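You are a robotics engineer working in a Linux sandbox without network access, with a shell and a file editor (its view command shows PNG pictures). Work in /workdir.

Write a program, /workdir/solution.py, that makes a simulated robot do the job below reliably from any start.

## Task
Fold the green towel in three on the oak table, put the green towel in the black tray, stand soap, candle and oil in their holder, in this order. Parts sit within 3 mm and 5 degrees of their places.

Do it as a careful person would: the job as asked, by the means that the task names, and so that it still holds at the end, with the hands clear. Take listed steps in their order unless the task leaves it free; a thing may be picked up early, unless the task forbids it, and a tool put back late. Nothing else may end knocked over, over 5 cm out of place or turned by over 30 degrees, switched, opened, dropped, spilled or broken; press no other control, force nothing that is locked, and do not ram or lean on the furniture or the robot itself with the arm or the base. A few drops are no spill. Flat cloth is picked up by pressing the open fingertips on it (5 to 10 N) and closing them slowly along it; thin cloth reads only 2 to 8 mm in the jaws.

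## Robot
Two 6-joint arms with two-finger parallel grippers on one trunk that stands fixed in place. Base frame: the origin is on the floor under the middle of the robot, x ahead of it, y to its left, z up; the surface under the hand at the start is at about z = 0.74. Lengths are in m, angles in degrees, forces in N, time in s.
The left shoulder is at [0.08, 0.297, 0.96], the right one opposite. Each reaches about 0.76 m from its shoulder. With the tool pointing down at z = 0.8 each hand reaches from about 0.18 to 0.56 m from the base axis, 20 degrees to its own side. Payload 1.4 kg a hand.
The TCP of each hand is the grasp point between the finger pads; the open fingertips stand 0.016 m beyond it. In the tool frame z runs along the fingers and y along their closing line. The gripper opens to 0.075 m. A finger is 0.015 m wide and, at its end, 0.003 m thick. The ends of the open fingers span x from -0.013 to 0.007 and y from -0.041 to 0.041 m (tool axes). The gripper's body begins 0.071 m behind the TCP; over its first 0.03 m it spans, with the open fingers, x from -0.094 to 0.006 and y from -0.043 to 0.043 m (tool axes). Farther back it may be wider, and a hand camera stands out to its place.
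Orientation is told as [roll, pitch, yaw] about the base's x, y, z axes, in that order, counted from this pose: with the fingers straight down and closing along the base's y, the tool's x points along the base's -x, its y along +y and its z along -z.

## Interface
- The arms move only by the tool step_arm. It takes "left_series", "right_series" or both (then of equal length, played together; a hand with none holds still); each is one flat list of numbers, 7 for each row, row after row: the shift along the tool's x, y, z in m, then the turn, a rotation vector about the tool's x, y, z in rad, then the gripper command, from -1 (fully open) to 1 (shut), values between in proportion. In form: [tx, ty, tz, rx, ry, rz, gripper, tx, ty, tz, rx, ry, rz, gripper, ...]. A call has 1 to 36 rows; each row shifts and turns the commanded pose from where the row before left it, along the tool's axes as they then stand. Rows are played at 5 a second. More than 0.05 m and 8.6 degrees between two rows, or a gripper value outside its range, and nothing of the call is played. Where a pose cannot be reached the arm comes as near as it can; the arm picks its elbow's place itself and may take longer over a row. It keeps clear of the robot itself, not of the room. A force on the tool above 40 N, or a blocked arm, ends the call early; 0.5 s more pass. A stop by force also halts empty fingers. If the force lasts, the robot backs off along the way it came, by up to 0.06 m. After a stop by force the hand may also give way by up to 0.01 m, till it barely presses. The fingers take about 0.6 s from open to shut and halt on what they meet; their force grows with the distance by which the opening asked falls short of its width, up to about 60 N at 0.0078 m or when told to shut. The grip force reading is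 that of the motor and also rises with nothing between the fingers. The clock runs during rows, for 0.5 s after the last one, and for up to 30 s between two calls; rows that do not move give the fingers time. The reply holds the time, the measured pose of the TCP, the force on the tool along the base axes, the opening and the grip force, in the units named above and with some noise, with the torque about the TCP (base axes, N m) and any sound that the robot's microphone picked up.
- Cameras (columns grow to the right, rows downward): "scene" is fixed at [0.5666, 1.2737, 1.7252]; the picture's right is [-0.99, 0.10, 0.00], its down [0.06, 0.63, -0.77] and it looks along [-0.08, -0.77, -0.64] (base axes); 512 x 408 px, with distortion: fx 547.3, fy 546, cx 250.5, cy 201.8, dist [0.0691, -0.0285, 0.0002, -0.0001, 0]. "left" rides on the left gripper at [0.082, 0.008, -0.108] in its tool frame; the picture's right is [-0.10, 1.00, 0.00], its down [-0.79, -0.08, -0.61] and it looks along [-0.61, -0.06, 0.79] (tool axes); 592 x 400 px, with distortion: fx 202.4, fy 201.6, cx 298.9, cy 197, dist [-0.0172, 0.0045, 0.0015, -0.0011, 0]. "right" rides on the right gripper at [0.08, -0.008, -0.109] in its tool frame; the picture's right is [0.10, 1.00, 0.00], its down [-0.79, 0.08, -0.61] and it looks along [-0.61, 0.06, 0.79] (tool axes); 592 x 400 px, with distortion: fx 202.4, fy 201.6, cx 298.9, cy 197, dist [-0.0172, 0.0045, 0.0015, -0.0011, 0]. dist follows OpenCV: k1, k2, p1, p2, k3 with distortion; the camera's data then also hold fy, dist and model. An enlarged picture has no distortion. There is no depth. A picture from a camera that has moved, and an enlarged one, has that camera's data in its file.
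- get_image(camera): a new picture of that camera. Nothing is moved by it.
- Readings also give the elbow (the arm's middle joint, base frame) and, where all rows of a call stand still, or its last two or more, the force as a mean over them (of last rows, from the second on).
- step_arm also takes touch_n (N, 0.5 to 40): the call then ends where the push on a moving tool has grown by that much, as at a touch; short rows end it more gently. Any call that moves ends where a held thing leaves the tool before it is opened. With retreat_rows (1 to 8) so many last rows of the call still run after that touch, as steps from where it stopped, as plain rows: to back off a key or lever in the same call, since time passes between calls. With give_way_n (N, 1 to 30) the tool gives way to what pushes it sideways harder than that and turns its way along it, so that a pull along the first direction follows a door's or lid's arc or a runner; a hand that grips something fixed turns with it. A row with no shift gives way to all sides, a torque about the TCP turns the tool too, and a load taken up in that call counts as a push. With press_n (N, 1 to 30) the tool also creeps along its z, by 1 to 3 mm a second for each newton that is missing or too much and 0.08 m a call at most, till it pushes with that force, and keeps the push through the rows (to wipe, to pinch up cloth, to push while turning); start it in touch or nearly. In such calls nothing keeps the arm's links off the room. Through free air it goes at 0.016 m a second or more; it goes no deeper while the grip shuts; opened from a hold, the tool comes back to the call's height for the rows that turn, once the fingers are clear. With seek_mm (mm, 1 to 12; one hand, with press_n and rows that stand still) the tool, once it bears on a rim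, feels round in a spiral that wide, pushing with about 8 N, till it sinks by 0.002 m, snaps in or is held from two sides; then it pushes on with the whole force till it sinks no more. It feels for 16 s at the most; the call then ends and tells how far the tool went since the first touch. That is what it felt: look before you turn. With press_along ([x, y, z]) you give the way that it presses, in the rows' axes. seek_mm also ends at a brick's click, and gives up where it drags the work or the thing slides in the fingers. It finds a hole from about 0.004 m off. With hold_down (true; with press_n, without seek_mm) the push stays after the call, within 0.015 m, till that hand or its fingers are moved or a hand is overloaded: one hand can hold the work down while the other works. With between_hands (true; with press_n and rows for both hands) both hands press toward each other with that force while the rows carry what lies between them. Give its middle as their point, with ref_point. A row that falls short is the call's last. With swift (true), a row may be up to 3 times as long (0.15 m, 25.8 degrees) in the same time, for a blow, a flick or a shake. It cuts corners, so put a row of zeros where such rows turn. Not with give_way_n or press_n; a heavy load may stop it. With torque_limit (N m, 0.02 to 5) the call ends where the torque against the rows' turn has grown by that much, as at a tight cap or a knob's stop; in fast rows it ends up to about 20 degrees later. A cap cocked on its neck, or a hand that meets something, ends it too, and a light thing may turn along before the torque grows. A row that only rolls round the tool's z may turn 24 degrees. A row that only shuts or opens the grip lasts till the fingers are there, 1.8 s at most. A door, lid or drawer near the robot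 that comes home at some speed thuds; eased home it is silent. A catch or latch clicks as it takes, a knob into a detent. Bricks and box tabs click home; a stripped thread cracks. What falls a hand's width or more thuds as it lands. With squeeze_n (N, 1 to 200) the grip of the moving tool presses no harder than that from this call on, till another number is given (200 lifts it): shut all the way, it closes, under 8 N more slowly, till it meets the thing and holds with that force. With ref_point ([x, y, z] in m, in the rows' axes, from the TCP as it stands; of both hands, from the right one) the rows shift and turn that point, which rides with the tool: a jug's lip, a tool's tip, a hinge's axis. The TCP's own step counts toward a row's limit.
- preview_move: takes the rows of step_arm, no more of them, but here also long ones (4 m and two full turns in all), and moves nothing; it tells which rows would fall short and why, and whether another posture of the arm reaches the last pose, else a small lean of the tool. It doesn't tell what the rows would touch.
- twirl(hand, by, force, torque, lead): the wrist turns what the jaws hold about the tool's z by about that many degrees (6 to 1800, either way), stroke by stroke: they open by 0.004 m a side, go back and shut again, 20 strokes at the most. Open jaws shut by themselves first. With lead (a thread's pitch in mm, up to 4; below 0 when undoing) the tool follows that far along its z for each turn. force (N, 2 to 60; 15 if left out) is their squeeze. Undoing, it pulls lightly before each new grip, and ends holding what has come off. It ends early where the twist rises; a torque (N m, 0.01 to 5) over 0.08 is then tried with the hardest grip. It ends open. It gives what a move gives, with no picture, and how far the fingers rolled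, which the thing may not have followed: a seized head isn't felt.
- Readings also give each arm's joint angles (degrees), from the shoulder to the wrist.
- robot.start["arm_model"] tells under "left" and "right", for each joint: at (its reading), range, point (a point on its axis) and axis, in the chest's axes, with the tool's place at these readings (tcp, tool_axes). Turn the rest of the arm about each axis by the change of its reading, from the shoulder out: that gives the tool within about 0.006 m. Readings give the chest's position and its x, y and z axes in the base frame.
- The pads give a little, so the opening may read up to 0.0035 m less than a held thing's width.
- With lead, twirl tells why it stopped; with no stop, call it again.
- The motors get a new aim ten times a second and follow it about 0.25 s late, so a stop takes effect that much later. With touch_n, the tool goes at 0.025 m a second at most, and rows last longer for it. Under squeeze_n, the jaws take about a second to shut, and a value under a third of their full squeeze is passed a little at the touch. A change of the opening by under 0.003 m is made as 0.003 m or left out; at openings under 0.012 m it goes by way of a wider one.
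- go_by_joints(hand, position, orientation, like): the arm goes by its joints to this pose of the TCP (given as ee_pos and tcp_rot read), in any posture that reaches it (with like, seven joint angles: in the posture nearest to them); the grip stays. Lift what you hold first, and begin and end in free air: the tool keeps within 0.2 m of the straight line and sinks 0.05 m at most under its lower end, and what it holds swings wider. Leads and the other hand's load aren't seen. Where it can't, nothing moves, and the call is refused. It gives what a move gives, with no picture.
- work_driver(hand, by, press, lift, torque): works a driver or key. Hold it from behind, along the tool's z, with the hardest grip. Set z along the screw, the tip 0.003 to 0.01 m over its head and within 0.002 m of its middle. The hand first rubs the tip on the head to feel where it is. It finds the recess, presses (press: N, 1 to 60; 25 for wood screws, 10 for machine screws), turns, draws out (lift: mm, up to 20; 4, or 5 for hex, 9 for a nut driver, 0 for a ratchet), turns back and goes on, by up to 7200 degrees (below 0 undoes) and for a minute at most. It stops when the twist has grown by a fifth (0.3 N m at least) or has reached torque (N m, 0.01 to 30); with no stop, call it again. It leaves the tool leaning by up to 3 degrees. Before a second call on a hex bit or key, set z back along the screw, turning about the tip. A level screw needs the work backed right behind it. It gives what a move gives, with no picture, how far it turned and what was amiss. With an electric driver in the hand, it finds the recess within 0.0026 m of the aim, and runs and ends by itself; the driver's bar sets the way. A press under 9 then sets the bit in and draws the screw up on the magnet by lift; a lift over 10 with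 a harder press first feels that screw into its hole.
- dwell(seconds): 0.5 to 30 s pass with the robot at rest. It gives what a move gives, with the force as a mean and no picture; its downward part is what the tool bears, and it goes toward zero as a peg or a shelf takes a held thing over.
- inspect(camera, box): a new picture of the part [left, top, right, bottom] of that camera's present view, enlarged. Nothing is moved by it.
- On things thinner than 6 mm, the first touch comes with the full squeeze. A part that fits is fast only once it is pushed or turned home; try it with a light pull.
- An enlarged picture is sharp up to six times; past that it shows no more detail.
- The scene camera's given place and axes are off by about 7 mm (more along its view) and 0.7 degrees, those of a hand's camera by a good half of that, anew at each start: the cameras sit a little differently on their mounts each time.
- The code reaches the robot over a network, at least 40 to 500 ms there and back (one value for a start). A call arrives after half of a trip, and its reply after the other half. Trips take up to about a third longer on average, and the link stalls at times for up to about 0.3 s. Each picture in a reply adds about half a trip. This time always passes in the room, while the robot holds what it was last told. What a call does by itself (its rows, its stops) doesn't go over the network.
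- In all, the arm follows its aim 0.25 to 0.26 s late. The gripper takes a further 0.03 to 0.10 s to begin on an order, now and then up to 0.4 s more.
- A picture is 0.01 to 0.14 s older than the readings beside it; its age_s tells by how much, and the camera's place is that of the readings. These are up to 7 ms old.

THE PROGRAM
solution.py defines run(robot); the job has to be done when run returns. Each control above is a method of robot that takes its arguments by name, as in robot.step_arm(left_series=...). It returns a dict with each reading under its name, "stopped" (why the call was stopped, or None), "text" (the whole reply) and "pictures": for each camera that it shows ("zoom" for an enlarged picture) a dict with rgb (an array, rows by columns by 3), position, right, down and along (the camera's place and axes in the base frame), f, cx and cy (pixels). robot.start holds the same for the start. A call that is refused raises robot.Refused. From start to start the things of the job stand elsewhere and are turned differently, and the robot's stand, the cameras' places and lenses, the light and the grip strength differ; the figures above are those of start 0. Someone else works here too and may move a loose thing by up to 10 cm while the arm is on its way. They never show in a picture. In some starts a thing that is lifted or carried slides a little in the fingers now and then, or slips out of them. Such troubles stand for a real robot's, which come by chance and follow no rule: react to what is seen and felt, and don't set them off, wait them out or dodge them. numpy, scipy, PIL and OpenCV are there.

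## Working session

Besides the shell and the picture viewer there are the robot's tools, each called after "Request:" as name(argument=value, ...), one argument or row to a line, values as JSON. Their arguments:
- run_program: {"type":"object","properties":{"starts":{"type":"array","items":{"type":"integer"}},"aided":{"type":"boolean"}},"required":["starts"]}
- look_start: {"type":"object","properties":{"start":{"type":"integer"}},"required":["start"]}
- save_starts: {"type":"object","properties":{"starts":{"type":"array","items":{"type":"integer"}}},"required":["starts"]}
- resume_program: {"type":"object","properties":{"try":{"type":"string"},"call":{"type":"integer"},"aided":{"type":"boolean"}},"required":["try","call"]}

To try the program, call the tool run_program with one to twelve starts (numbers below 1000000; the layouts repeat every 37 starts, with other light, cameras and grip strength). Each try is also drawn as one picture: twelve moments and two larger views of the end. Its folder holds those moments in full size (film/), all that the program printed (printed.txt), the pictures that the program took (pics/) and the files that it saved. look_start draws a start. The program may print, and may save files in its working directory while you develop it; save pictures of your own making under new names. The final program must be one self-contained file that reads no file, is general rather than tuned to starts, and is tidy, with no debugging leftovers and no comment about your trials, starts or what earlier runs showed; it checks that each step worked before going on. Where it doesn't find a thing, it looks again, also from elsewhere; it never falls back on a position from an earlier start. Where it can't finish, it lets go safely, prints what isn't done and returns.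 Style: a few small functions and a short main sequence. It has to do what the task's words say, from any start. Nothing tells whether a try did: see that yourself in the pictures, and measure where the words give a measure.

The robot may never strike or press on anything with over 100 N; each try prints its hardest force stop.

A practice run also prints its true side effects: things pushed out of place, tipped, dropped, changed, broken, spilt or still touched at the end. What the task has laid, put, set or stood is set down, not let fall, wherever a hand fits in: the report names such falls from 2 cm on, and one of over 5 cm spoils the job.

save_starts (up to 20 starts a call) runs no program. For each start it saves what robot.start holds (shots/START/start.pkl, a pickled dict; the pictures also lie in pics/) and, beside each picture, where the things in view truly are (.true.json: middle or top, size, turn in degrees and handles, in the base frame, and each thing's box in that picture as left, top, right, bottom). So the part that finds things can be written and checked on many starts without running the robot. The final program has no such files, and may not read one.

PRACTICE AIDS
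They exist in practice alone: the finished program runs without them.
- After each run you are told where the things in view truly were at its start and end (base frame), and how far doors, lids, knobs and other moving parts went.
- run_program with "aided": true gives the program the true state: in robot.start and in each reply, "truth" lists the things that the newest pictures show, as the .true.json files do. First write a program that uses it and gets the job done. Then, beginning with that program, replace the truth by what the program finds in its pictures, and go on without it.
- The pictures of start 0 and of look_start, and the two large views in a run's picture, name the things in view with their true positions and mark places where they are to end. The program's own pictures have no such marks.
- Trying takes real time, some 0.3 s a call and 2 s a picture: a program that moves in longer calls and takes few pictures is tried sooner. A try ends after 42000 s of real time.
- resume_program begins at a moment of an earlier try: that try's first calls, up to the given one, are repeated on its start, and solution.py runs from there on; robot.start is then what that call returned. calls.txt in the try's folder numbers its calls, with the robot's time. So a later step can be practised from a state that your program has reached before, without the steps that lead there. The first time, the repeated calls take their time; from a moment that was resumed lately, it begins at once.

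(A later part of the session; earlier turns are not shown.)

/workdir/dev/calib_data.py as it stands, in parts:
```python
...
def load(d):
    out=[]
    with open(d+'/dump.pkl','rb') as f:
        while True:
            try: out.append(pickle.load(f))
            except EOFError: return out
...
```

View /workdir/tmp/a.png

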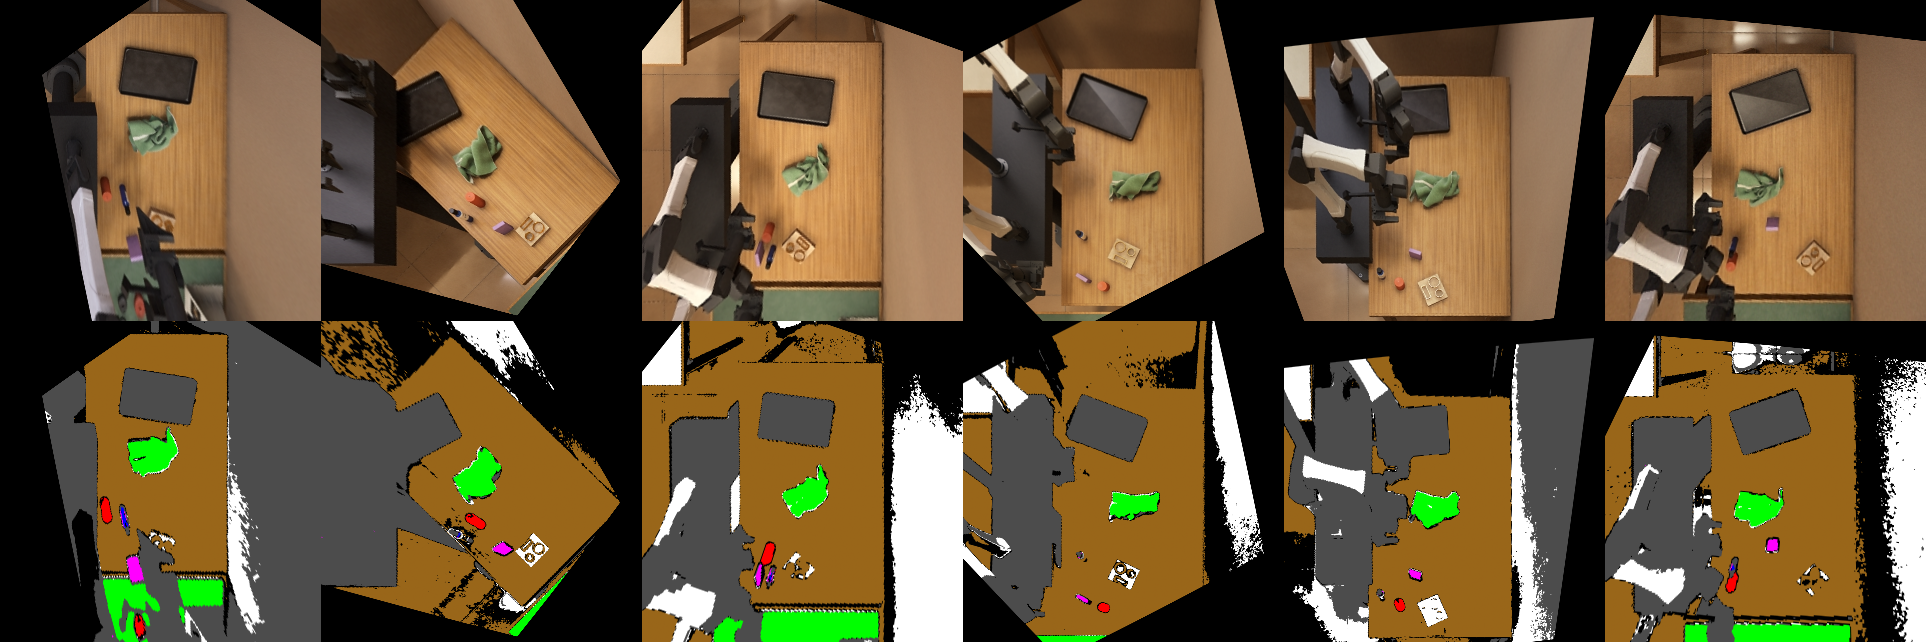

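```bash
cd /workdir && ls && cat dev/p0_core.py
```

```text
dev
pics
runs
shots
solution.py
start0
tmp
"""Fold the towel in three, lay it in the tray, then stand soap, candle and oil in their holder."""
from functools import cached_property
from itertools import product

import cv2
import numpy as np
from scipy import ndimage, optimize
from scipy.spatial.transform import Rotation

TABLE = 0.74
TABLE_SIZE = (0.69, 1.18)
TRAY_SIZE = (0.36, 0.23)
TRAY_FLOOR, TRAY_RIM = TABLE + 0.005, TABLE + 0.022
UP = np.array([0.0, 0.0, 1.0])
DOWN = np.diag([-1.0, 1.0, -1.0])
rad = np.radians


class Failed(Exception):
    """A step did not work."""


# ---------------------------------------------------------------- geometry

def norm(v):
    return float(np.linalg.norm(v))


def unit(v):
    return np.asarray(v, float) / max(norm(v), 1e-12)


def heading(angle):
    return np.array([np.cos(angle), np.sin(angle), 0.0])


def azimuth(v):
    return float(np.arctan2(v[1], v[0]))


def wrap(angle, period=2 * np.pi):
    return (angle + period / 2) % period - period / 2


def at(point, z):
    return np.array([point[0], point[1], z], float)


def turn(vector):
    return cv2.Rodrigues(np.array(vector, float))[0]


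def turn_between(a, b):
    return Rotation.from_matrix(a[:3, :3].T @ b[:3, :3]).as_rotvec()


def pose(p, R=np.eye(3)):
    T = np.eye(4)
    T[:3, :3], T[:3, 3] = R, p
    return T


def motion(x):
    """The pose given by a shift and a rotation vector."""
    return pose(x[:3], turn(x[3:6]))


def upright(p, yaw):
    return pose(p, turn(yaw * UP))


def inverse(T):
    return pose(-T[:3, :3].T @ T[:3, 3], T[:3, :3].T)


def shifted(T, by):
    return pose(T[:3, 3] + by, T[:3, :3])


def blend(a, b, share):
    return pose(a[:3, 3] + share * (b[:3, 3] - a[:3, 3]), a[:3, :3] @ turn(share * turn_between(a, b)))


def apply(T, points):
    return np.asarray(points, float) @ T[:3, :3].T + T[:3, 3]


def tool(yaw, tilt=0.0, toward=None):
    """Tool axes: fingers down, turned by yaw, then leaning by tilt so that they point toward an azimuth."""
    toward = yaw if toward is None else toward
    return turn(tilt * heading(toward - np.pi / 2)) @ turn(yaw * UP) @ DOWN


def outside(T, size, points):
    """Signed distance in the plane from a rectangle to points; below zero inside it."""
    d = np.abs(apply(inverse(T), points)[..., :2]) - np.array(size[:2]) / 2
    return np.linalg.norm(np.maximum(d, 0), axis=-1) + np.minimum(d.max(-1), 0)


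def ring(radius, z, centre=(0, 0), count=32):
    a = np.linspace(0, 2 * np.pi, count, endpoint=False)
    return np.column_stack([centre[0] + radius * np.cos(a), centre[1] + radius * np.sin(a), np.full(count, z)])


def rectangle(size, z=0.0, centre=(0, 0)):
    return np.array([[centre[0] + a * size[0] / 2, centre[1] + b * size[1] / 2, z]
                     for a, b in ((1, 1), (-1, 1), (-1, -1), (1, -1))])


def along_loop(loop, step):
    """Points spread along a closed polygon, and its direction at each."""
    points, ways = [], []
    for a, b in zip(loop, np.roll(loop, -1, 0)):
        count = max(1, round(norm(b - a) / step))
        points += [a + (b - a) * (i + 0.5) / count for i in range(count)]
        ways += [unit(b - a)] * count
    return np.array(points), np.array(ways)


# ---------------------------------------------------------------- kinematics

UPPER_ARM, FOREARM, WRIST_DROP = 0.264, 0.25224, 0.074
WRIST = np.array([-0.044, 0.0, -0.1663])
FOREARM_KINK = rad(13.76)


def joints_for(shoulder, T):
    """Joint angles for a tool pose, and the degrees left to the nearest limit (below zero: out of reach)."""
    w = apply(T, WRIST) - shoulder
    swing = azimuth(w)
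    M = turn(-swing * UP) @ T[:3, :3]
    pitch = np.arctan2(-M[0, 2], -M[2, 2])
    r = np.hypot(w[0], w[1]) - 0.02 + WRIST_DROP * np.sin(pitch)
    h = w[2] + WRIST_DROP * np.cos(pitch)
    c = (r * r + h * h - UPPER_ARM ** 2 - FOREARM ** 2) / (2 * UPPER_ARM * FOREARM)
    bend = np.arccos(np.clip(c, -1, 1))
    lift = np.arctan2(r, h) - np.arctan2(FOREARM * np.sin(bend), UPPER_ARM + FOREARM * np.cos(bend))
    q = np.array([swing, lift, bend, wrap(np.pi + pitch - lift - bend - FOREARM_KINK),
                  np.arcsin(np.clip(M[1, 2], -1, 1)), np.arctan2(-M[1, 0], M[1, 1])])
    degrees = np.degrees(q)
    slack = min((degrees - [-140, -60, 12, -88, -88, -118]).min(), ([140, 118, 146, 88, 88, 118] - degrees).min())
    return q, slack - 100 * max(abs(c) - 1, 0)


def pose_for(shoulder, q):
    pitch = q[1] + q[2] + q[3] + FOREARM_KINK - np.pi
    r = 0.02 + UPPER_ARM * np.sin(q[1]) + FOREARM * np.sin(q[1] + q[2]) - WRIST_DROP * np.sin(pitch)
    h = UPPER_ARM * np.cos(q[1]) + FOREARM * np.cos(q[1] + q[2]) - WRIST_DROP * np.cos(pitch)
    R = turn(q[0] * UP) @ turn([0, pitch, 0]) @ turn([q[4], 0, 0]) @ turn(q[5] * UP) @ DOWN
    return pose(shoulder + r * heading(q[0]) + h * UP - R @ WRIST, R)


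# ---------------------------------------------------------------- pictures

WOOD = np.array([1.0, 0.72, 0.42])


def pose_of_picture(picture):
    axes = np.column_stack([picture[key] for key in ("right", "down", "along")])
    return pose(picture["position"], Rotation.from_matrix(axes).as_matrix())


class View:
    """A picture with its camera model and the colour classes of its pixels."""

    def __init__(self, picture, gains=1.0):
        self.rgb = (picture["rgb"] * (np.ones(3) * gains / 255)).astype(np.float32)
        self.size = np.array(self.rgb.shape[1::-1])
        self.stated = self.T = pose_of_picture(picture)
        self.f = np.array([picture["f"], picture.get("fy", picture["f"])], float)
        self.c = np.array([picture["cx"], picture["cy"]], float)
        self.dist = np.array(picture.get("dist", np.zeros(5)), float)

    def pixels(self, points, T=None):
        local = apply(inverse(self.T if T is None else T), points)
        x, y = np.moveaxis(local[..., :2] / np.maximum(local[..., 2:], 1e-3), -1, 0)
        k1, k2, p1, p2, k3 = self.dist
        r2 = np.minimum(x * x + y * y, 4.0)
        gain = 1 + r2 * (k1 + r2 * (k2 + r2 * k3))
        near = r2 < 4.0
        u = x * gain + near * (2 * p1 * x * y + p2 * (r2 + 2 * x * x))
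        v = y * gain + near * (2 * p2 * x * y + p1 * (r2 + 2 * y * y))
        return np.stack([u, v], -1) * self.f + self.c

    def rays(self, pixels):
        plain = (np.asarray(pixels, float) - self.c) / self.f
        flat = cv2.undistortPoints(plain.reshape(-1, 1, 2), np.eye(3), self.dist).reshape(plain.shape)
        return np.concatenate([flat, np.ones_like(flat[..., :1])], -1) @ self.T[:3, :3].T

    def on_plane(self, pixels, z=TABLE):
        rays = self.rays(pixels)
        return self.T[:3, 3] + rays * (z - self.T[2, 3]) / np.minimum(rays[..., 2:], -1e-3)

    def shows(self, pixels, border=0):
        return np.all((pixels >= border) & (pixels <= self.size - 1 - border), axis=-1)

    def scale(self, point):
        """Pixels per metre at a point."""
        return self.f[0] / max(apply(inverse(self.T), point)[2], 0.02)

    @cached_property
    def hsv(self):
        return np.moveaxis(cv2.cvtColor(cv2.GaussianBlur(self.rgb, (0, 0), 0.7), cv2.COLOR_RGB2HSV), -1, 0)

    def mask(self, colour):
        h, s, v = self.hsv
        return {"wood": lambda: (h > 26) & (h < 40) & (s > 0.49) & (s < 0.75) & (v > 0.3),
                "stone": lambda: (h > 15) & (h < 55) & (s < 0.44) & (v > 0.45),
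                "black": lambda: (v < 0.2) | ((s < 0.4) & (v < 0.62) & ((h < 50) | (s < 0.15))),
                "towel": lambda: (h > 52) & (h < 170) & (s > 0.1) & (v > 0.08),
                "soap": lambda: (h > 265) & (h < 358) & (s > 0.12) & (s < 0.55) & (v > 0.2),
                "candle": lambda: ((h < 21) | (h > 355)) & (s > 0.58) & (v > 0.25),
                "oil": lambda: (h > 205) & (h < 262) & (s > 0.35) & (v > 0.12)}[colour]()


def sample(image, pixels):
    """Values of an image at pixels, zero outside of it."""
    pixels = np.clip(pixels, -1e4, 1e4).astype(np.float32)
    grid = pixels if pixels.ndim == 3 else pixels[None]
    values = cv2.remap(np.asarray(image, np.float32), grid, None, cv2.INTER_LINEAR)
    return values if pixels.ndim == 3 else values[0]


def plan_grid(T, half, step):
    """A square grid of points in the x-y plane of a pose; columns run along its x."""
    line = np.arange(-round(half / step), round(half / step) + 1) * step
    x, y = np.meshgrid(line, line)
    return apply(T, np.stack([x, y, 0 * x], -1))


def white_balance(picture):
    """Gains that give the oak its usual colour in this camera."""
    view = View(picture)
    colours = sample(view.rgb, view.pixels(plan_grid(pose([0.53, -0.1, TABLE]), 0.25, 0.005))).reshape(-1, 3)
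    oak = colours[(colours[:, 0] > 1.5 * colours[:, 2]) & (colours[:, 0] > 1.15 * colours[:, 1]) & (colours[:, 0] > 0.3)]
    return WOOD / np.median(oak / oak[:, :1], axis=0) if len(oak) > 50 else np.ones(3)


def blobs(mask, least):
    """Pixel lists of a mask's connected parts, the largest first."""
    count, labels, stats, _ = cv2.connectedComponentsWithStats(mask.astype(np.uint8))
    order = sorted(range(1, count), key=lambda i: -stats[i, cv2.CC_STAT_AREA])
    return [np.argwhere(labels == i)[:, ::-1].astype(float) for i in order if stats[i, cv2.CC_STAT_AREA] >= least]


def hull_middle(pixels):
    """Centre and area of the convex hull of some pixels."""
    m = cv2.moments(cv2.convexHull((pixels - pixels[0]).astype(np.float32)))
    return pixels[0] + np.array([m["m10"], m["m01"]]) / max(m["m00"], 1e-9), m["m00"]
```

```bash
cd /workdir && cat dev/base.py && cat dev/exp.py && cat dev/e1.py
```

```text
import numpy as np
import cv2
from scipy import ndimage, optimize
from scipy.spatial.transform import Rotation

TABLE = 0.74
DOWN = np.diag([-1.0, 1.0, -1.0])
UP = np.array([0.0, 0.0, 1.0])
SIDE = {"left": 1.0, "right": -1.0}
TIP = 0.016


def unit(v):
    v = np.asarray(v, float)
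    return v / max(np.linalg.norm(v), 1e-12)


def heading(angle):
    return np.array([np.cos(angle), np.sin(angle), 0.0])


def azimuth(v):
    return float(np.arctan2(v[1], v[0]))


def wrap(angle, period=2 * np.pi):
    return (angle + period / 2) % period - period / 2


def at(xy, z):
    return np.array([xy[0], xy[1], z], float)


def turn(vector):
    return Rotation.from_rotvec(vector).as_matrix()


def turn_between(a, b):
    return Rotation.from_matrix(a.T @ b).as_rotvec()


def tool(yaw, tilt=0.0, toward=None):
    """Tool axes: fingers down, turned by yaw, then leaning by tilt so that they point toward an azimuth."""
    toward = yaw if toward is None else toward
    return turn(tilt * heading(toward - np.pi / 2)) @ turn(yaw * UP) @ DOWN


def shoulder(name):
    return np.array([0.06, 0.3 * SIDE[name], 0.96])


def joint_margin(name, p, R):
    """Degrees to the nearest joint limit or to the stretched arm; below zero if the pose is out of reach."""
    w = p + R @ [-0.044, 0.0, -0.1663] - shoulder(name)
    q1 = azimuth(w)
    M = turn(-q1 * UP) @ R
    q5 = np.arcsin(np.clip(M[1, 2], -1, 1))
    pitch = np.arctan2(-M[0, 2], -M[2, 2])
    q6 = np.arctan2(-M[1, 0], M[1, 1])
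    r = np.hypot(w[0], w[1]) - 0.02 + 0.074 * np.sin(pitch)
    h = w[2] + 0.074 * np.cos(pitch)
    upper, fore = 0.264, 0.25224
    c = (r * r + h * h - upper ** 2 - fore ** 2) / (2 * upper * fore)
    if abs(c) >= 1:
        return -30.0 - 100 * (abs(c) - 1)
    bend = np.arccos(c)
    q2 = np.degrees(np.arctan2(r, h) - np.arctan2(fore * np.sin(bend), upper + fore * c))
    q3 = np.degrees(bend) + 13.76
    q4 = wrap(180 + np.degrees(pitch) - q2 - q3, 360)
    return min(140 - abs(np.degrees(q1)), q2 + 60, 118 - q2, np.degrees(bend) - 15, 160 - q3,
               88 - abs(q4), 88 - abs(np.degrees(q5)), 118 - abs(np.degrees(q6)))


class Camera:
    """A picture with its pinhole model."""

    def __init__(self, picture):
        self.rgb = np.ascontiguousarray(picture["rgb"])
        self.p = np.array(picture["position"], float)
        self.R = Rotation.from_matrix(np.column_stack([picture[k] for k in ("right", "down", "along")])).as_matrix()
        self.K = np.array([[picture["f"], 0, picture["cx"]], [0, picture.get("fy", picture["f"]), picture["cy"]], [0, 0, 1]], float)
        self.dist = np.array(picture.get("dist", np.zeros(5)), float)

    def pixels(self, points):
        points = np.asarray(points, float)
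        local = (points - self.p) @ self.R
        x, y = np.moveaxis(local[..., :2] / np.maximum(local[..., 2:], 1e-3), -1, 0)
        k1, k2, p1, p2, k3 = self.dist
        r2 = np.minimum(x * x + y * y, 4.0)
        gain = 1 + r2 * (k1 + r2 * (k2 + r2 * k3))
        u = x * gain + 2 * p1 * x * y + p2 * (r2 + 2 * x * x)
        v = y * gain + 2 * p2 * x * y + p1 * (r2 + 2 * y * y)
        return np.stack([self.K[0, 0] * u + self.K[0, 2], self.K[1, 1] * v + self.K[1, 2]], -1)

    def rays(self, pixels):
        pixels = np.asarray(pixels, float)
        flat = cv2.undistortPoints(pixels.reshape(-1, 1, 2), self.K, self.dist).reshape(-1, 2)
        return (np.column_stack([flat, np.ones(len(flat))]) @ self.R.T).reshape(pixels.shape[:-1] + (3,))

    def on_plane(self, pixels, z=TABLE):
        d = self.rays(pixels)
        return self.p + d * (z - self.p[2]) / np.minimum(d[..., 2:], -1e-3)

import time, pickle, sys, traceback
np.set_printoptions(precision=4, suppress=True, linewidth=200)
def rot_of(rpy): return Rotation.from_euler('xyz', rpy, degrees=True).as_matrix() @ DOWN
rad = np.radians
class H:
    def __init__(s, robot, name):
        s.robot, s.name = robot, name
        s.sync(robot.start); s.g = 1 if robot.start[name + '_grip_force'] > 5 else 1 - 2 * min(robot.start[name + '_grip_width'] / 0.075, 1)
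    def sync(s, r):
        s.p = np.array(r[s.name + '_ee_pos']); s.R = rot_of(r[s.name + '_tcp_rot'])
    def count(s, p, R=None, step=0.03):
        R = s.R if R is None else R
        return int(max(1, np.ceil(np.linalg.norm(p - s.p) / step), np.ceil(np.linalg.norm(turn_between(s.R, R)) / 0.14)))
    def rows(s, p, R=None, g=None, step=0.03, hold=0, n=None):
        R = s.R if R is None else R
        if g is not None: s.g = g
        p = np.array(p, float)
        w = turn_between(s.R, R)
        n = n or s.count(p, R, step)
        d = (p - s.p) / n
        out = []; m = 99
        for i in range(n):
            out += list(s.R.T @ d) + list(w / n) + [s.g]
            s.R = s.R @ turn(w / n)
            m = min(m, joint_margin(s.name, s.p + d * (i + 1), s.R))
        if m < 0: print('MARGIN', s.name, m)
        out += [0, 0, 0, 0, 0, 0, s.g] * hold
        s.p = p
        return [float(v) for v in out]
    def report(s, r, t):
        print(s.name, 'cmd', s.p, 'got', r[s.name + '_ee_pos'], 'rerr %.1f' % np.degrees(np.linalg.norm(turn_between(s.R, rot_of(r[s.name + '_tcp_rot'])))), 'F', r[s.name + '_ft_force'], 'w', r[s.name + '_grip_width'], r[s.name + '_grip_force'], (r['stopped'] or '')[:70], 't', r['time'], 'real %.1f' % (time.time() - t), [l for l in r['text'].split('\n') if not l.startswith(('left', 'right', 'chest', 'time', 'stopped'))])
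    def go(s, p, R=None, g=None, step=0.03, hold=0, **kw):
        t = time.time()
        r = s.robot.step_arm(**{s.name + '_series': s.rows(p, R, g, step, hold)}, **kw)
        s.report(r, t)
        if r['stopped'] or 'press_n' in kw: s.sync(r)
        return r
def both(L, pl, Rl, R, pr, Rr, step=0.03, g=None, hold=0, **kw):
    t = time.time()
    n = max(L.count(pl, Rl, step), R.count(pr, Rr, step))
    r = L.robot.step_arm(left_series=L.rows(pl, Rl, g, n=n, hold=hold), right_series=R.rows(pr, Rr, g, n=n, hold=hold), **kw)
    L.report(r, t); R.report(r, t)
    if r['stopped']: L.sync(r); R.sync(r)
    return r
def lean(name, p, yaw=None, want=8, t0=0):
    az = azimuth(p - shoulder(name))
    for t in range(t0, 100, 3):
        R = tool(az if yaw is None else yaw, rad(t), az)
        if joint_margin(name, p, R) >= want: return R
    print('UNREACH', name, p); return R
def towel(r):
    return [t for t in r['truth'] if t['name'] == 'green towel'][0]
def snap(robot, z=0.78, size=0.38, c=None):
    cam = Camera(SCENE[0]) if SCENE else None
    if cam is None:
        r = robot.get_image(camera='scene'); SCENE.append(r['pictures']['scene']); cam = Camera(SCENE[0])
    if c is None: c = LAST[0]
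    u = cam.pixels(c); h = size * cam.K[0, 0] / np.linalg.norm(c - cam.p)
    b = [max(0, u[0] - h), max(0, u[1] - h * .8), min(511, u[0] + h), min(407, u[1] + h * .8)]
    r = robot.inspect(camera='scene', box=[int(v) for v in b])
    try:
        t = towel(r); print('TOWEL', t['centre'], t['own_corners'], t['lies_open'], t['top_z'])
    except Exception: pass
    return r
SCENE = []; LAST = [np.array([0.5, 0, 0.78])]
def run(robot):
    sys.stdout = open('log.txt', 'w', buffering=1)
    try: main(robot)
    except Exception: traceback.print_exc(file=sys.stdout); print('EXC', file=sys.stderr)
def pinch(h, p, Rg, g0=-0.2, press=7, pic=False):
    h.go(at(p, 0.84), Rg, g=g0)
    h.go(at(p, 0.765), step=0.015)
    if pic: h.robot.get_image(camera=h.name)
    gs = [g0] * 7 + list(np.linspace(g0, 1, 7)) + [1]
    t = time.time()
    r = h.robot.step_arm(**{h.name + '_series': [float(v) for g in gs for v in [0, 0, 0, 0, 0, 0, g]]}, press_n=press)
    h.g = 1; h.report(r, t); h.sync(r)
    if pic: h.robot.get_image(camera=h.name)
    return r
def pinch(h, p, Rg, g0=-0.2, press=7, pic=False):
    h.go(at(p, 0.84), lean(h.name, at(p, 0.84)) if Rg is None else Rg, g=g0)
    h.go(at(p, 0.768), step=0.02)
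    if pic: h.robot.get_image(camera=h.name)
    gs = [g0] * 6 + list(np.linspace(g0, 1, 9)) + [1] * 2
    t = time.time()
    r = h.robot.step_arm(**{h.name + '_series': [float(v) for i, g in enumerate(gs) for v in [0.0006 * (-1) ** i, 0, 0, 0, 0, 0, g]]}, press_n=press)
    h.g = 1; h.report(r, t); h.sync(r)
    if pic: h.robot.get_image(camera=h.name)
    return r
def mv(h, p, yaw=None, t0=0, **kw):
    p = np.array(p, float)
    return h.go(p, lean(h.name, p, yaw, t0=t0), **kw)
def mv2(L, pl, R, pr, yl=None, yr=None, t0=0, **kw):
    pl, pr = np.array(pl, float), np.array(pr, float)
    return both(L, pl, lean('left', pl, yl, t0=t0), R, pr, lean('right', pr, yr, t0=t0), **kw)
DUMP = []
def keep(r, tag=''):
    DUMP.append((tag, {k: v for k, v in r.items() if k != 'text'}))
    with open('dump.pkl', 'ab') as f: pickle.dump(DUMP[-1], f)
    return r
def zoom(robot, name, cam, c, size):
    u = cam.pixels(c); h = size * cam.K[0, 0] / np.linalg.norm(c - cam.p); H_, W_ = cam.rgb.shape[:2]
    b = [max(0, u[0] - h), max(0, u[1] - h * H_ / W_), min(W_ - 1, u[0] + h), min(H_ - 1, u[1] + h * H_ / W_)]
    return robot.inspect(camera=name, box=[int(v) for v in b])
def main(robot):
    L, R = H(robot, 'left'), H(robot, 'right')
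    T = {t['name']: t for t in robot.start['truth']}
    keep(robot.start, 'start')
    rng = np.random.default_rng(1)
    items = [np.array(T[n]['centre']) for n in ['stone holder', 'guest soap', 'votive candle', 'bath oil']]
    mid = np.mean(items, 0)
    both(L, np.array([0.15, 0.6, 1.05]), tool(1.2, 0.3), R, np.array([0.2, -0.55, 1.05]), tool(-1.0, 0.3), step=0.045)
    sc = Camera(keep(robot.get_image(camera='scene'), 'scene')['pictures']['scene'])
    for c in items: keep(zoom(robot, 'scene', sc, c, 0.11), 'scenezoom')
    for h in (L, R):
        n = 0
        while n < 22:
            p = np.array([rng.uniform(0.25, 0.6), rng.uniform(-0.15, 0.45) if h is L else rng.uniform(-0.45, 0.15), rng.uniform(0.92, 1.15)])
            tgt = mid + rng.normal(size=3) * [0.08, 0.08, 0] + (0 if h is L else np.array([0, -0.1, 0]))
            d = tgt - p
            tilt = max(0, np.arctan2(np.hypot(d[0], d[1]), -d[2]) - rad(rng.uniform(12, 40)))
            Rg = tool(azimuth(d) + rng.uniform(-1.2, 1.2), tilt, azimuth(d))
            w = turn_between(h.R, Rg)
            if h.count(p, Rg, 0.045) > 30 or p[2] - 0.08 * np.sin(tilt) < 0.9: continue
            if min(joint_margin(h.name, h.p + (p - h.p) * s, h.R @ turn(w * s)) for s in np.linspace(0.1, 1, 10)) < 4: continue
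            r = keep(h.go(p, Rg, step=0.045, hold=1), 'move')
            keep(robot.get_image(camera=h.name), h.name)
            n += 1
        if h is L:
            c = items[0]
            for k, c in enumerate(items):
                d = unit(at(c - shoulder('left'), 0))
                p = c + [0, 0, 0.12] - d * 0.0
                Rg = lean('left', p)
                h.go(h.p, tool(azimuth(h.p - shoulder('left')), rad(25)), step=0.045)
                keep(h.go(p, Rg, step=0.045, hold=1), 'move')
                cam = Camera(keep(robot.get_image(camera='left'), 'left')['pictures']['left'])
                keep(zoom(robot, 'left', cam, c, 0.13), 'leftzoom')
                h.go(h.p + [0, 0, 0.06], lean('left', h.p + [0, 0, 0.06]))
            h.go([0.15, 0.6, 1.05], tool(1.2, 0.3), step=0.045)
```

```bash
cd /workdir && cat dev/calib_data.py dev/calib_fit.py dev/t1.py dev/sheet.py dev/msheet.py; ls runs; ls runs/011_start0 runs/011_start0/pics | head -100
```

```text
exec(open('/workdir/dev/base.py').read())
import pickle,glob,sys
np.set_printoptions(precision=3,suppress=True,linewidth=200)
def load(d):
    out=[]
    with open(d+'/dump.pkl','rb') as f:
        while True:
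            try: out.append(pickle.load(f))
            except EOFError: return out
def rot_of(rpy): return Rotation.from_euler('xyz', rpy, degrees=True).as_matrix() @ DOWN
def masks(rgb):
    h,s,v=np.moveaxis(cv2.cvtColor(cv2.GaussianBlur(rgb,(0,0),0.7).astype(np.float32)/255,cv2.COLOR_RGB2HSV),-1,0)
    return {'guest soap':(h>255)&(h<350)&(s>0.15)&(v>0.15),'votive candle':((h<19)|(h>355))&(s>0.6)&(v>0.2)}
def model(t):
    c=np.array(t['centre']);y=np.radians(t['yaw'])
    if 'soap' in t['name']:
        P=np.array([[a*(.03-.001*(k==0)),b*(.009-.001*(k==1)),z*(.03-.001*(k==2))] for a in(-1,1) for b in(-1,1) for z in(-1,1) for k in range(3)])
    else:
        a=np.linspace(0,2*np.pi,24,endpoint=False)
        P=np.array([[.023*np.cos(x),.023*np.sin(x),z] for x in a for z in(-.027,.021)])
    return c+P@turn(y*UP).T
def hullc(uv):
    m=cv2.moments(cv2.convexHull(uv.astype(np.float32)));return np.array([m['m10'],m['m01']])/m['m00'],m['m00']
if __name__=='__main__':
  allobs={}
  for d in sorted(glob.glob('/workdir/runs/011_*')):
    D=load(d);T={t['name']:t for t in D[0][1]['truth']}
    obs=[]
    for tag,r in D:
        if tag=='move': last=r
        if tag in SIDE:
            cam=Camera(r['pictures'][tag]);M=masks(cam.rgb)
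            o={'name':tag,'q':np.array(last[tag+'_joint angles']),'p':np.array(last[tag+'_ee_pos']),'R':rot_of(last[tag+'_tcp_rot']),'cam':cam,'marks':[]}
            for n,m in M.items():
                P=model(T[n]);c,a=hullc(cam.pixels(P))
                lab,k=ndimage.label(ndimage.binary_opening(m))
                for i in range(1,k+1):
                    ys,xs=np.nonzero(lab==i)
                    if len(xs)<0.6*a or xs.min()==0 or ys.min()==0 or xs.max()==591: continue
                    c2,a2=hullc(np.column_stack([xs,ys]))
                    dark=cam.rgb[max(ys.min()-2,0):ys.max()+3,max(xs.min()-2,0):xs.max()+3].max(-1)<35
                    if np.linalg.norm(c2-c)<45 and 0.7<a2/a<1.3 and dark.mean()<0.01: o['marks'].append((P,c2));
            obs.append(o)
    allobs[d]=obs
    for h in SIDE: print(d,h,sum(len(o['marks']) for o in obs if o['name']==h),np.array([c2-hullc(o['cam'].pixels(P))[0] for o in obs if o['name']==h for P,c2 in o['marks']])[:8].round(1).tolist())
  pickle.dump(allobs,open('/workdir/tmp/obs.pkl','wb'))
__name__='x'
exec(open('/workdir/dev/calib_data.py').read())
import __main__; __main__.Camera=Camera
import copy
A=pickle.load(open('/workdir/tmp/obs.pkl','rb'))
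PT=np.array([[0,0,0],[.02,0,0],[.02,0,.264],[.265,0,.324],[.265,0,.25],[.265,0,.25]])
def chain(name,q):
    s=SIDE[name];q=np.radians(np.delete(q,2)-[0,0,90,90,90,0])
    AX=np.array([[0,0,-s],[0,1,0],[0,1,0],[0,1,0],[s,0,0],[0,0,s]])
    R=np.eye(3);t=shoulder(name).copy();pts=[];ax=[]
    for j in range(6):
        pts.append(R@PT[j]+t);ax.append(R@AX[j]);Rj=turn(AX[j]*q[j]);t=t+R@(PT[j]-Rj@PT[j]);R=R@Rj
    return np.array(pts),np.array(ax),R@np.array([.221,0,.0837])+t,R@DOWN
def torques(pts,ax,p,R):
    m=[(1,1.2,(pts[1]+pts[2])/2),(2,1.0,(pts[2]+pts[3])/2),(3,.4,(pts[3]+pts[4])/2),(4,.35,pts[4]+R[:,2]*.02),(5,.7,pts[5]+R[:,2]*.08)]
    return np.array([sum(np.cross(c-pts[j],[0,0,-9.8*w])@ax[j] for k,w,c in m if k>=j) for j in range(6)])
def corrected(o,x,mode):
    pts,ax,p,R=o['chain'];tau=o['tau']
    dq=np.radians(x[:6].copy())
    if 'sag' in mode: dq[1:5]+=np.radians(x[12:16])*tau[1:5]
    if 'lash' in mode: dq[1:5]+=np.radians(x[16:20])*np.tanh(tau[1:5]/0.1)
    G=np.eye(3);t=np.zeros(3)
    for j in range(6):
        Rj=turn(ax[j]*dq[j]);t=t+G@(pts[j]-Rj@pts[j]);G=G@Rj
    c=copy.copy(o['cam']);c.p=G@(c.p+R@x[6:9]/1000)+t;c.R=G@c.R@turn(np.radians(x[9:12]))
    return c,G,G@p+t-p
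for d,obs in A.items():
  for h in SIDE:
    O=[o for o in obs if o['name']==h and o['marks']]
    for o in O: o['chain']=chain(h,o['q']);o['tau']=torques(*o['chain'])
    for mode in ['','sag','sag lash']:
        def f(x,pr=True):
            r=[]
            for o in O:
                c=corrected(o,x,mode)[0]
                for P,c2 in o['marks']: r+=list(hullc(c.pixels(P))[0]-c2)
            return np.r_[r,0.5*x/np.r_[[3]*6,[3]*3,[.3]*3,[1]*4,[1]*4]] if pr else np.array(r)
        s=optimize.least_squares(f,np.zeros(20),diff_step=None,x_scale=1,loss='soft_l1',jac=lambda x:optimize.approx_fprime(x,f,0.02))
        r=f(s.x,False)
        print(d[-7:],h[0],mode.ljust(8),'rms %.2f'%np.sqrt((r**2).mean()),s.x.round(1))
    e=[corrected(o,s.x,mode)[1:] for o in O]
    print('   rot err',np.degrees([np.linalg.norm(Rotation.from_matrix(G).as_rotvec()) for G,_ in e]).round(1)[:8],'pos mm',np.array([np.linalg.norm(t)*1000 for _,t in e]).round(0)[:8], 'fk', np.abs(O[0]['chain'][2]-O[0]['p']).max().round(4))
exec(open('/workdir/dev/p0_core.py').read())
import pickle
from PIL import Image
sh=np.array([.06,.3,.96]);q=rad([20,30,70,40,25,-50]);print(np.degrees(joints_for(sh,pose_for(sh,q))[0]))
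rows=[]
for i in [2,8,12,19,24,32]:
    d=pickle.load(open(f'/workdir/shots/{i}/start.pkl','rb'));p=d['pictures']['scene']
    v=View(p,white_balance(p));u=v.pixels(plan_grid(pose([.5,-.1,TABLE]),.8,.005))
    a=sample(v.rgb,u)
    col=np.zeros(v.rgb.shape,np.float32)
    for k,c in dict(wood=(.6,.4,.1),stone=(1,1,1),black=(.3,.3,.3),towel=(0,1,0),soap=(1,0,1),candle=(1,0,0),oil=(0,0,1)).items(): col[v.mask(k)]=c
    rows.append(np.vstack([a,sample(col,u)]))
Image.fromarray((np.clip(np.hstack(rows),0,1)*255).astype(np.uint8)).save('/workdir/tmp/a.png')
import sys,glob,os
from PIL import Image, ImageDraw
# usage: sheet.py rundir [first last] [cols] [w]
d=sys.argv[1]
if not os.path.isdir(d): d=sorted(glob.glob('/workdir/runs/*'),key=os.path.getmtime)[-1] if d=='last' else glob.glob(f'/workdir/runs/{int(d):03d}_*')[0]
a=int(sys.argv[2]) if len(sys.argv)>2 else 1
b=int(sys.argv[3]) if len(sys.argv)>3 else 99999
cols=int(sys.argv[4]) if len(sys.argv)>4 else 3
w=int(sys.argv[5]) if len(sys.argv)>5 else 512
fs=[f for f in sorted(glob.glob(d+'/pics/*.png'),key=lambda f:int(os.path.basename(f).split('_')[0])) if a<=int(os.path.basename(f).split('_')[0])<=b]
h=int(w*0.8)
W=Image.new('RGB',(w*min(cols,len(fs)),h*((len(fs)+cols-1)//cols)))
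for k,f in enumerate(fs):
    im=Image.open(f).convert('RGB');im.thumbnail((w,h));ImageDraw.Draw(im).text((3,3),os.path.basename(f)[:-4],fill=(255,255,0));W.paste(im,(w*(k%cols),h*(k//cols)))
W.save('/workdir/tmp/a.png');print(d,len(fs))
import sys,glob,os
from PIL import Image, ImageDraw
# usage: msheet.py firstrun lastrun pattern w [slice]
a,b=int(sys.argv[1]),int(sys.argv[2]); pat=sys.argv[3]; w=int(sys.argv[4]); sl=eval('slice(%s)'%sys.argv[5]) if len(sys.argv)>5 else slice(None)
rows=[]
for n in range(a,b+1):
    for d in glob.glob(f'/workdir/runs/{n:03d}_*'):
        fs=sorted([f for p in pat.split(',') for f in glob.glob(d+'/'+p) if not os.path.basename(f).startswith('000')],key=lambda f:(len(os.path.basename(f).split('_')[0]),os.path.basename(f)))
        rows.append(fs[sl])
h=int(w*0.8)
W=Image.new('RGB',(w*max(map(len,rows)),h*len(rows)))
for j,fs in enumerate(rows):
  for k,f in enumerate(fs):
    im=Image.open(f).convert('RGB');im.thumbnail((w,h));ImageDraw.Draw(im).text((3,3),f.split('/')[3]+' '+os.path.basename(f)[:-4],fill=(255,255,0));W.paste(im,(w*k,h*j))
W.save('/workdir/tmp/a.png')
002_start1
004_start0
005_start0
006_start0
007_start0
008_start0
009_start0
010_start0
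010_start15
010_start19
010_start26
011_start0
011_start20
011_start31
011_start7
runs/011_start0:
calls.txt
dump.pkl
film
film.png
log.txt
pics
printed.txt
solution.py

runs/011_start0/pics:
000_left.json
000_left.png
000_right.json
000_right.png
000_scene.json
000_scene.png
002_scene.json
002_scene.png
003_zoom.json
003_zoom.png
004_zoom.json
004_zoom.png
005_zoom.json
005_zoom.png
006_zoom.json
006_zoom.png
008_left.json
008_left.png
011_left.json
011_left.png
013_left.json
013_left.png
016_left.json
016_left.png
019_left.json
019_left.png
021_left.json
021_left.png
024_left.json
024_left.png
026_left.json
026_left.png
028_left.json
028_left.png
031_left.json
031_left.png
033_left.json
033_left.png
036_left.json
036_left.png
038_left.json
038_left.png
040_left.json
040_left.png
043_left.json
043_left.png
045_left.json
045_left.png
048_left.json
048_left.png
050_left.json
050_left.png
052_left.json
052_left.png
055_left.json
055_left.png
058_left.json
058_left.png
060_left.json
060_left.png
064_left.json
064_left.png
065_zoom.json
065_zoom.png
070_left.json
070_left.png
071_zoom.json
071_zoom.png
075_left.json
075_left.png
076_zoom.json
076_zoom.png
081_left.json
081_left.png
082_zoom.json
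082_zoom.png
088_right.json
088_right.png
090_right.json
090_right.png
092_right.json
092_right.png
095_right.json
095_right.png
097_right.json
097_right.png
099_right.json
099_right.png
102_right.json
```

View /workdir/start0/pics/000_scene.png

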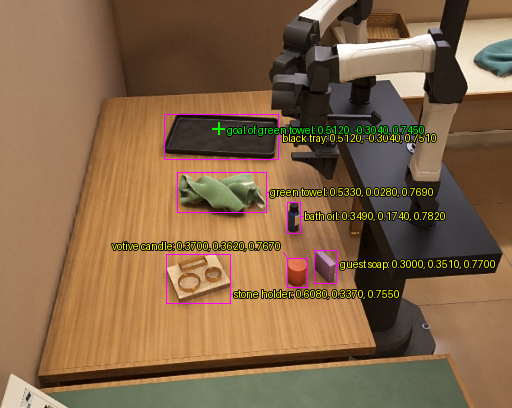

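```bash
cd /workdir && python dev/msheet.py 11 11 'pics/*zoom.png' 480 4,8 && python - <<'E'
import json
for t in json.load(open('/workdir/shots/0/pics/000_scene.true.json')): print(t) if isinstance(t,dict) else print(t)
print(json.dumps(json.load(open('/workdir/shots/0/pics/000_scene.true.json')))[:3000])
E
```

```text
time_s
things
{"time_s": 0.0, "things": [{"name": "green towel", "centre": [0.533, 0.028, 0.769], "corners": [[0.413, 0.082, 0.757], [0.448, -0.051, 0.765], [0.664, -0.047, 0.743], [0.644, 0.045, 0.743]], "top_z": 0.815, "own_corners": [[0.424, 0.092, 0.748], [0.53, 0.086, 0.743], [0.664, -0.047, 0.743], [0.528, 0.089, 0.75]], "lies_open": 0.19, "box": [177, 172, 266, 212]}, {"name": "oak table", "top": [0.585, -0.03, 0.74], "size": [1.18, 0.69], "yaw": 90.0}, {"name": "guest tray", "top": [0.512, -0.304, 0.745], "size": [0.22, 0.35], "yaw": -101.0}, {"name": "stone holder", "centre": [0.608, 0.337, 0.755], "size": [0.128, 0.109, 0.03], "yaw": -162.0, "tilt": 0, "foot_top_z": [0.74, 0.77], "box": [166, 254, 230, 303]}, {"name": "guest soap", "centre": [0.3, 0.351, 0.77], "size": [0.06, 0.018, 0.06], "yaw": -65.0, "tilt": 0, "foot_top_z": [0.74, 0.8], "box": [314, 250, 336, 283]}, {"name": "votive candle", "centre": [0.37, 0.362, 0.767], "size": [0.046, 0.046, 0.055], "yaw": -71.0, "tilt": 0, "foot_top_z": [0.74, 0.795], "box": [287, 258, 307, 287]}, {"name": "bath oil", "centre": [0.349, 0.174, 0.782], "size": [0.033, 0.033, 0.084], "yaw": -77.0, "tilt": 0, "foot_top_z": [0.74, 0.824], "box": [287, 202, 300, 233]}, {"name": "black tray", "centre": [0.512, -0.304, 0.751], "size": [0.23, 0.36, 0.022], "yaw": -101.0, "tilt": 0, "foot_top_z": [0.74, 0.762], "box": [164, 114, 278, 159]}]}
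```

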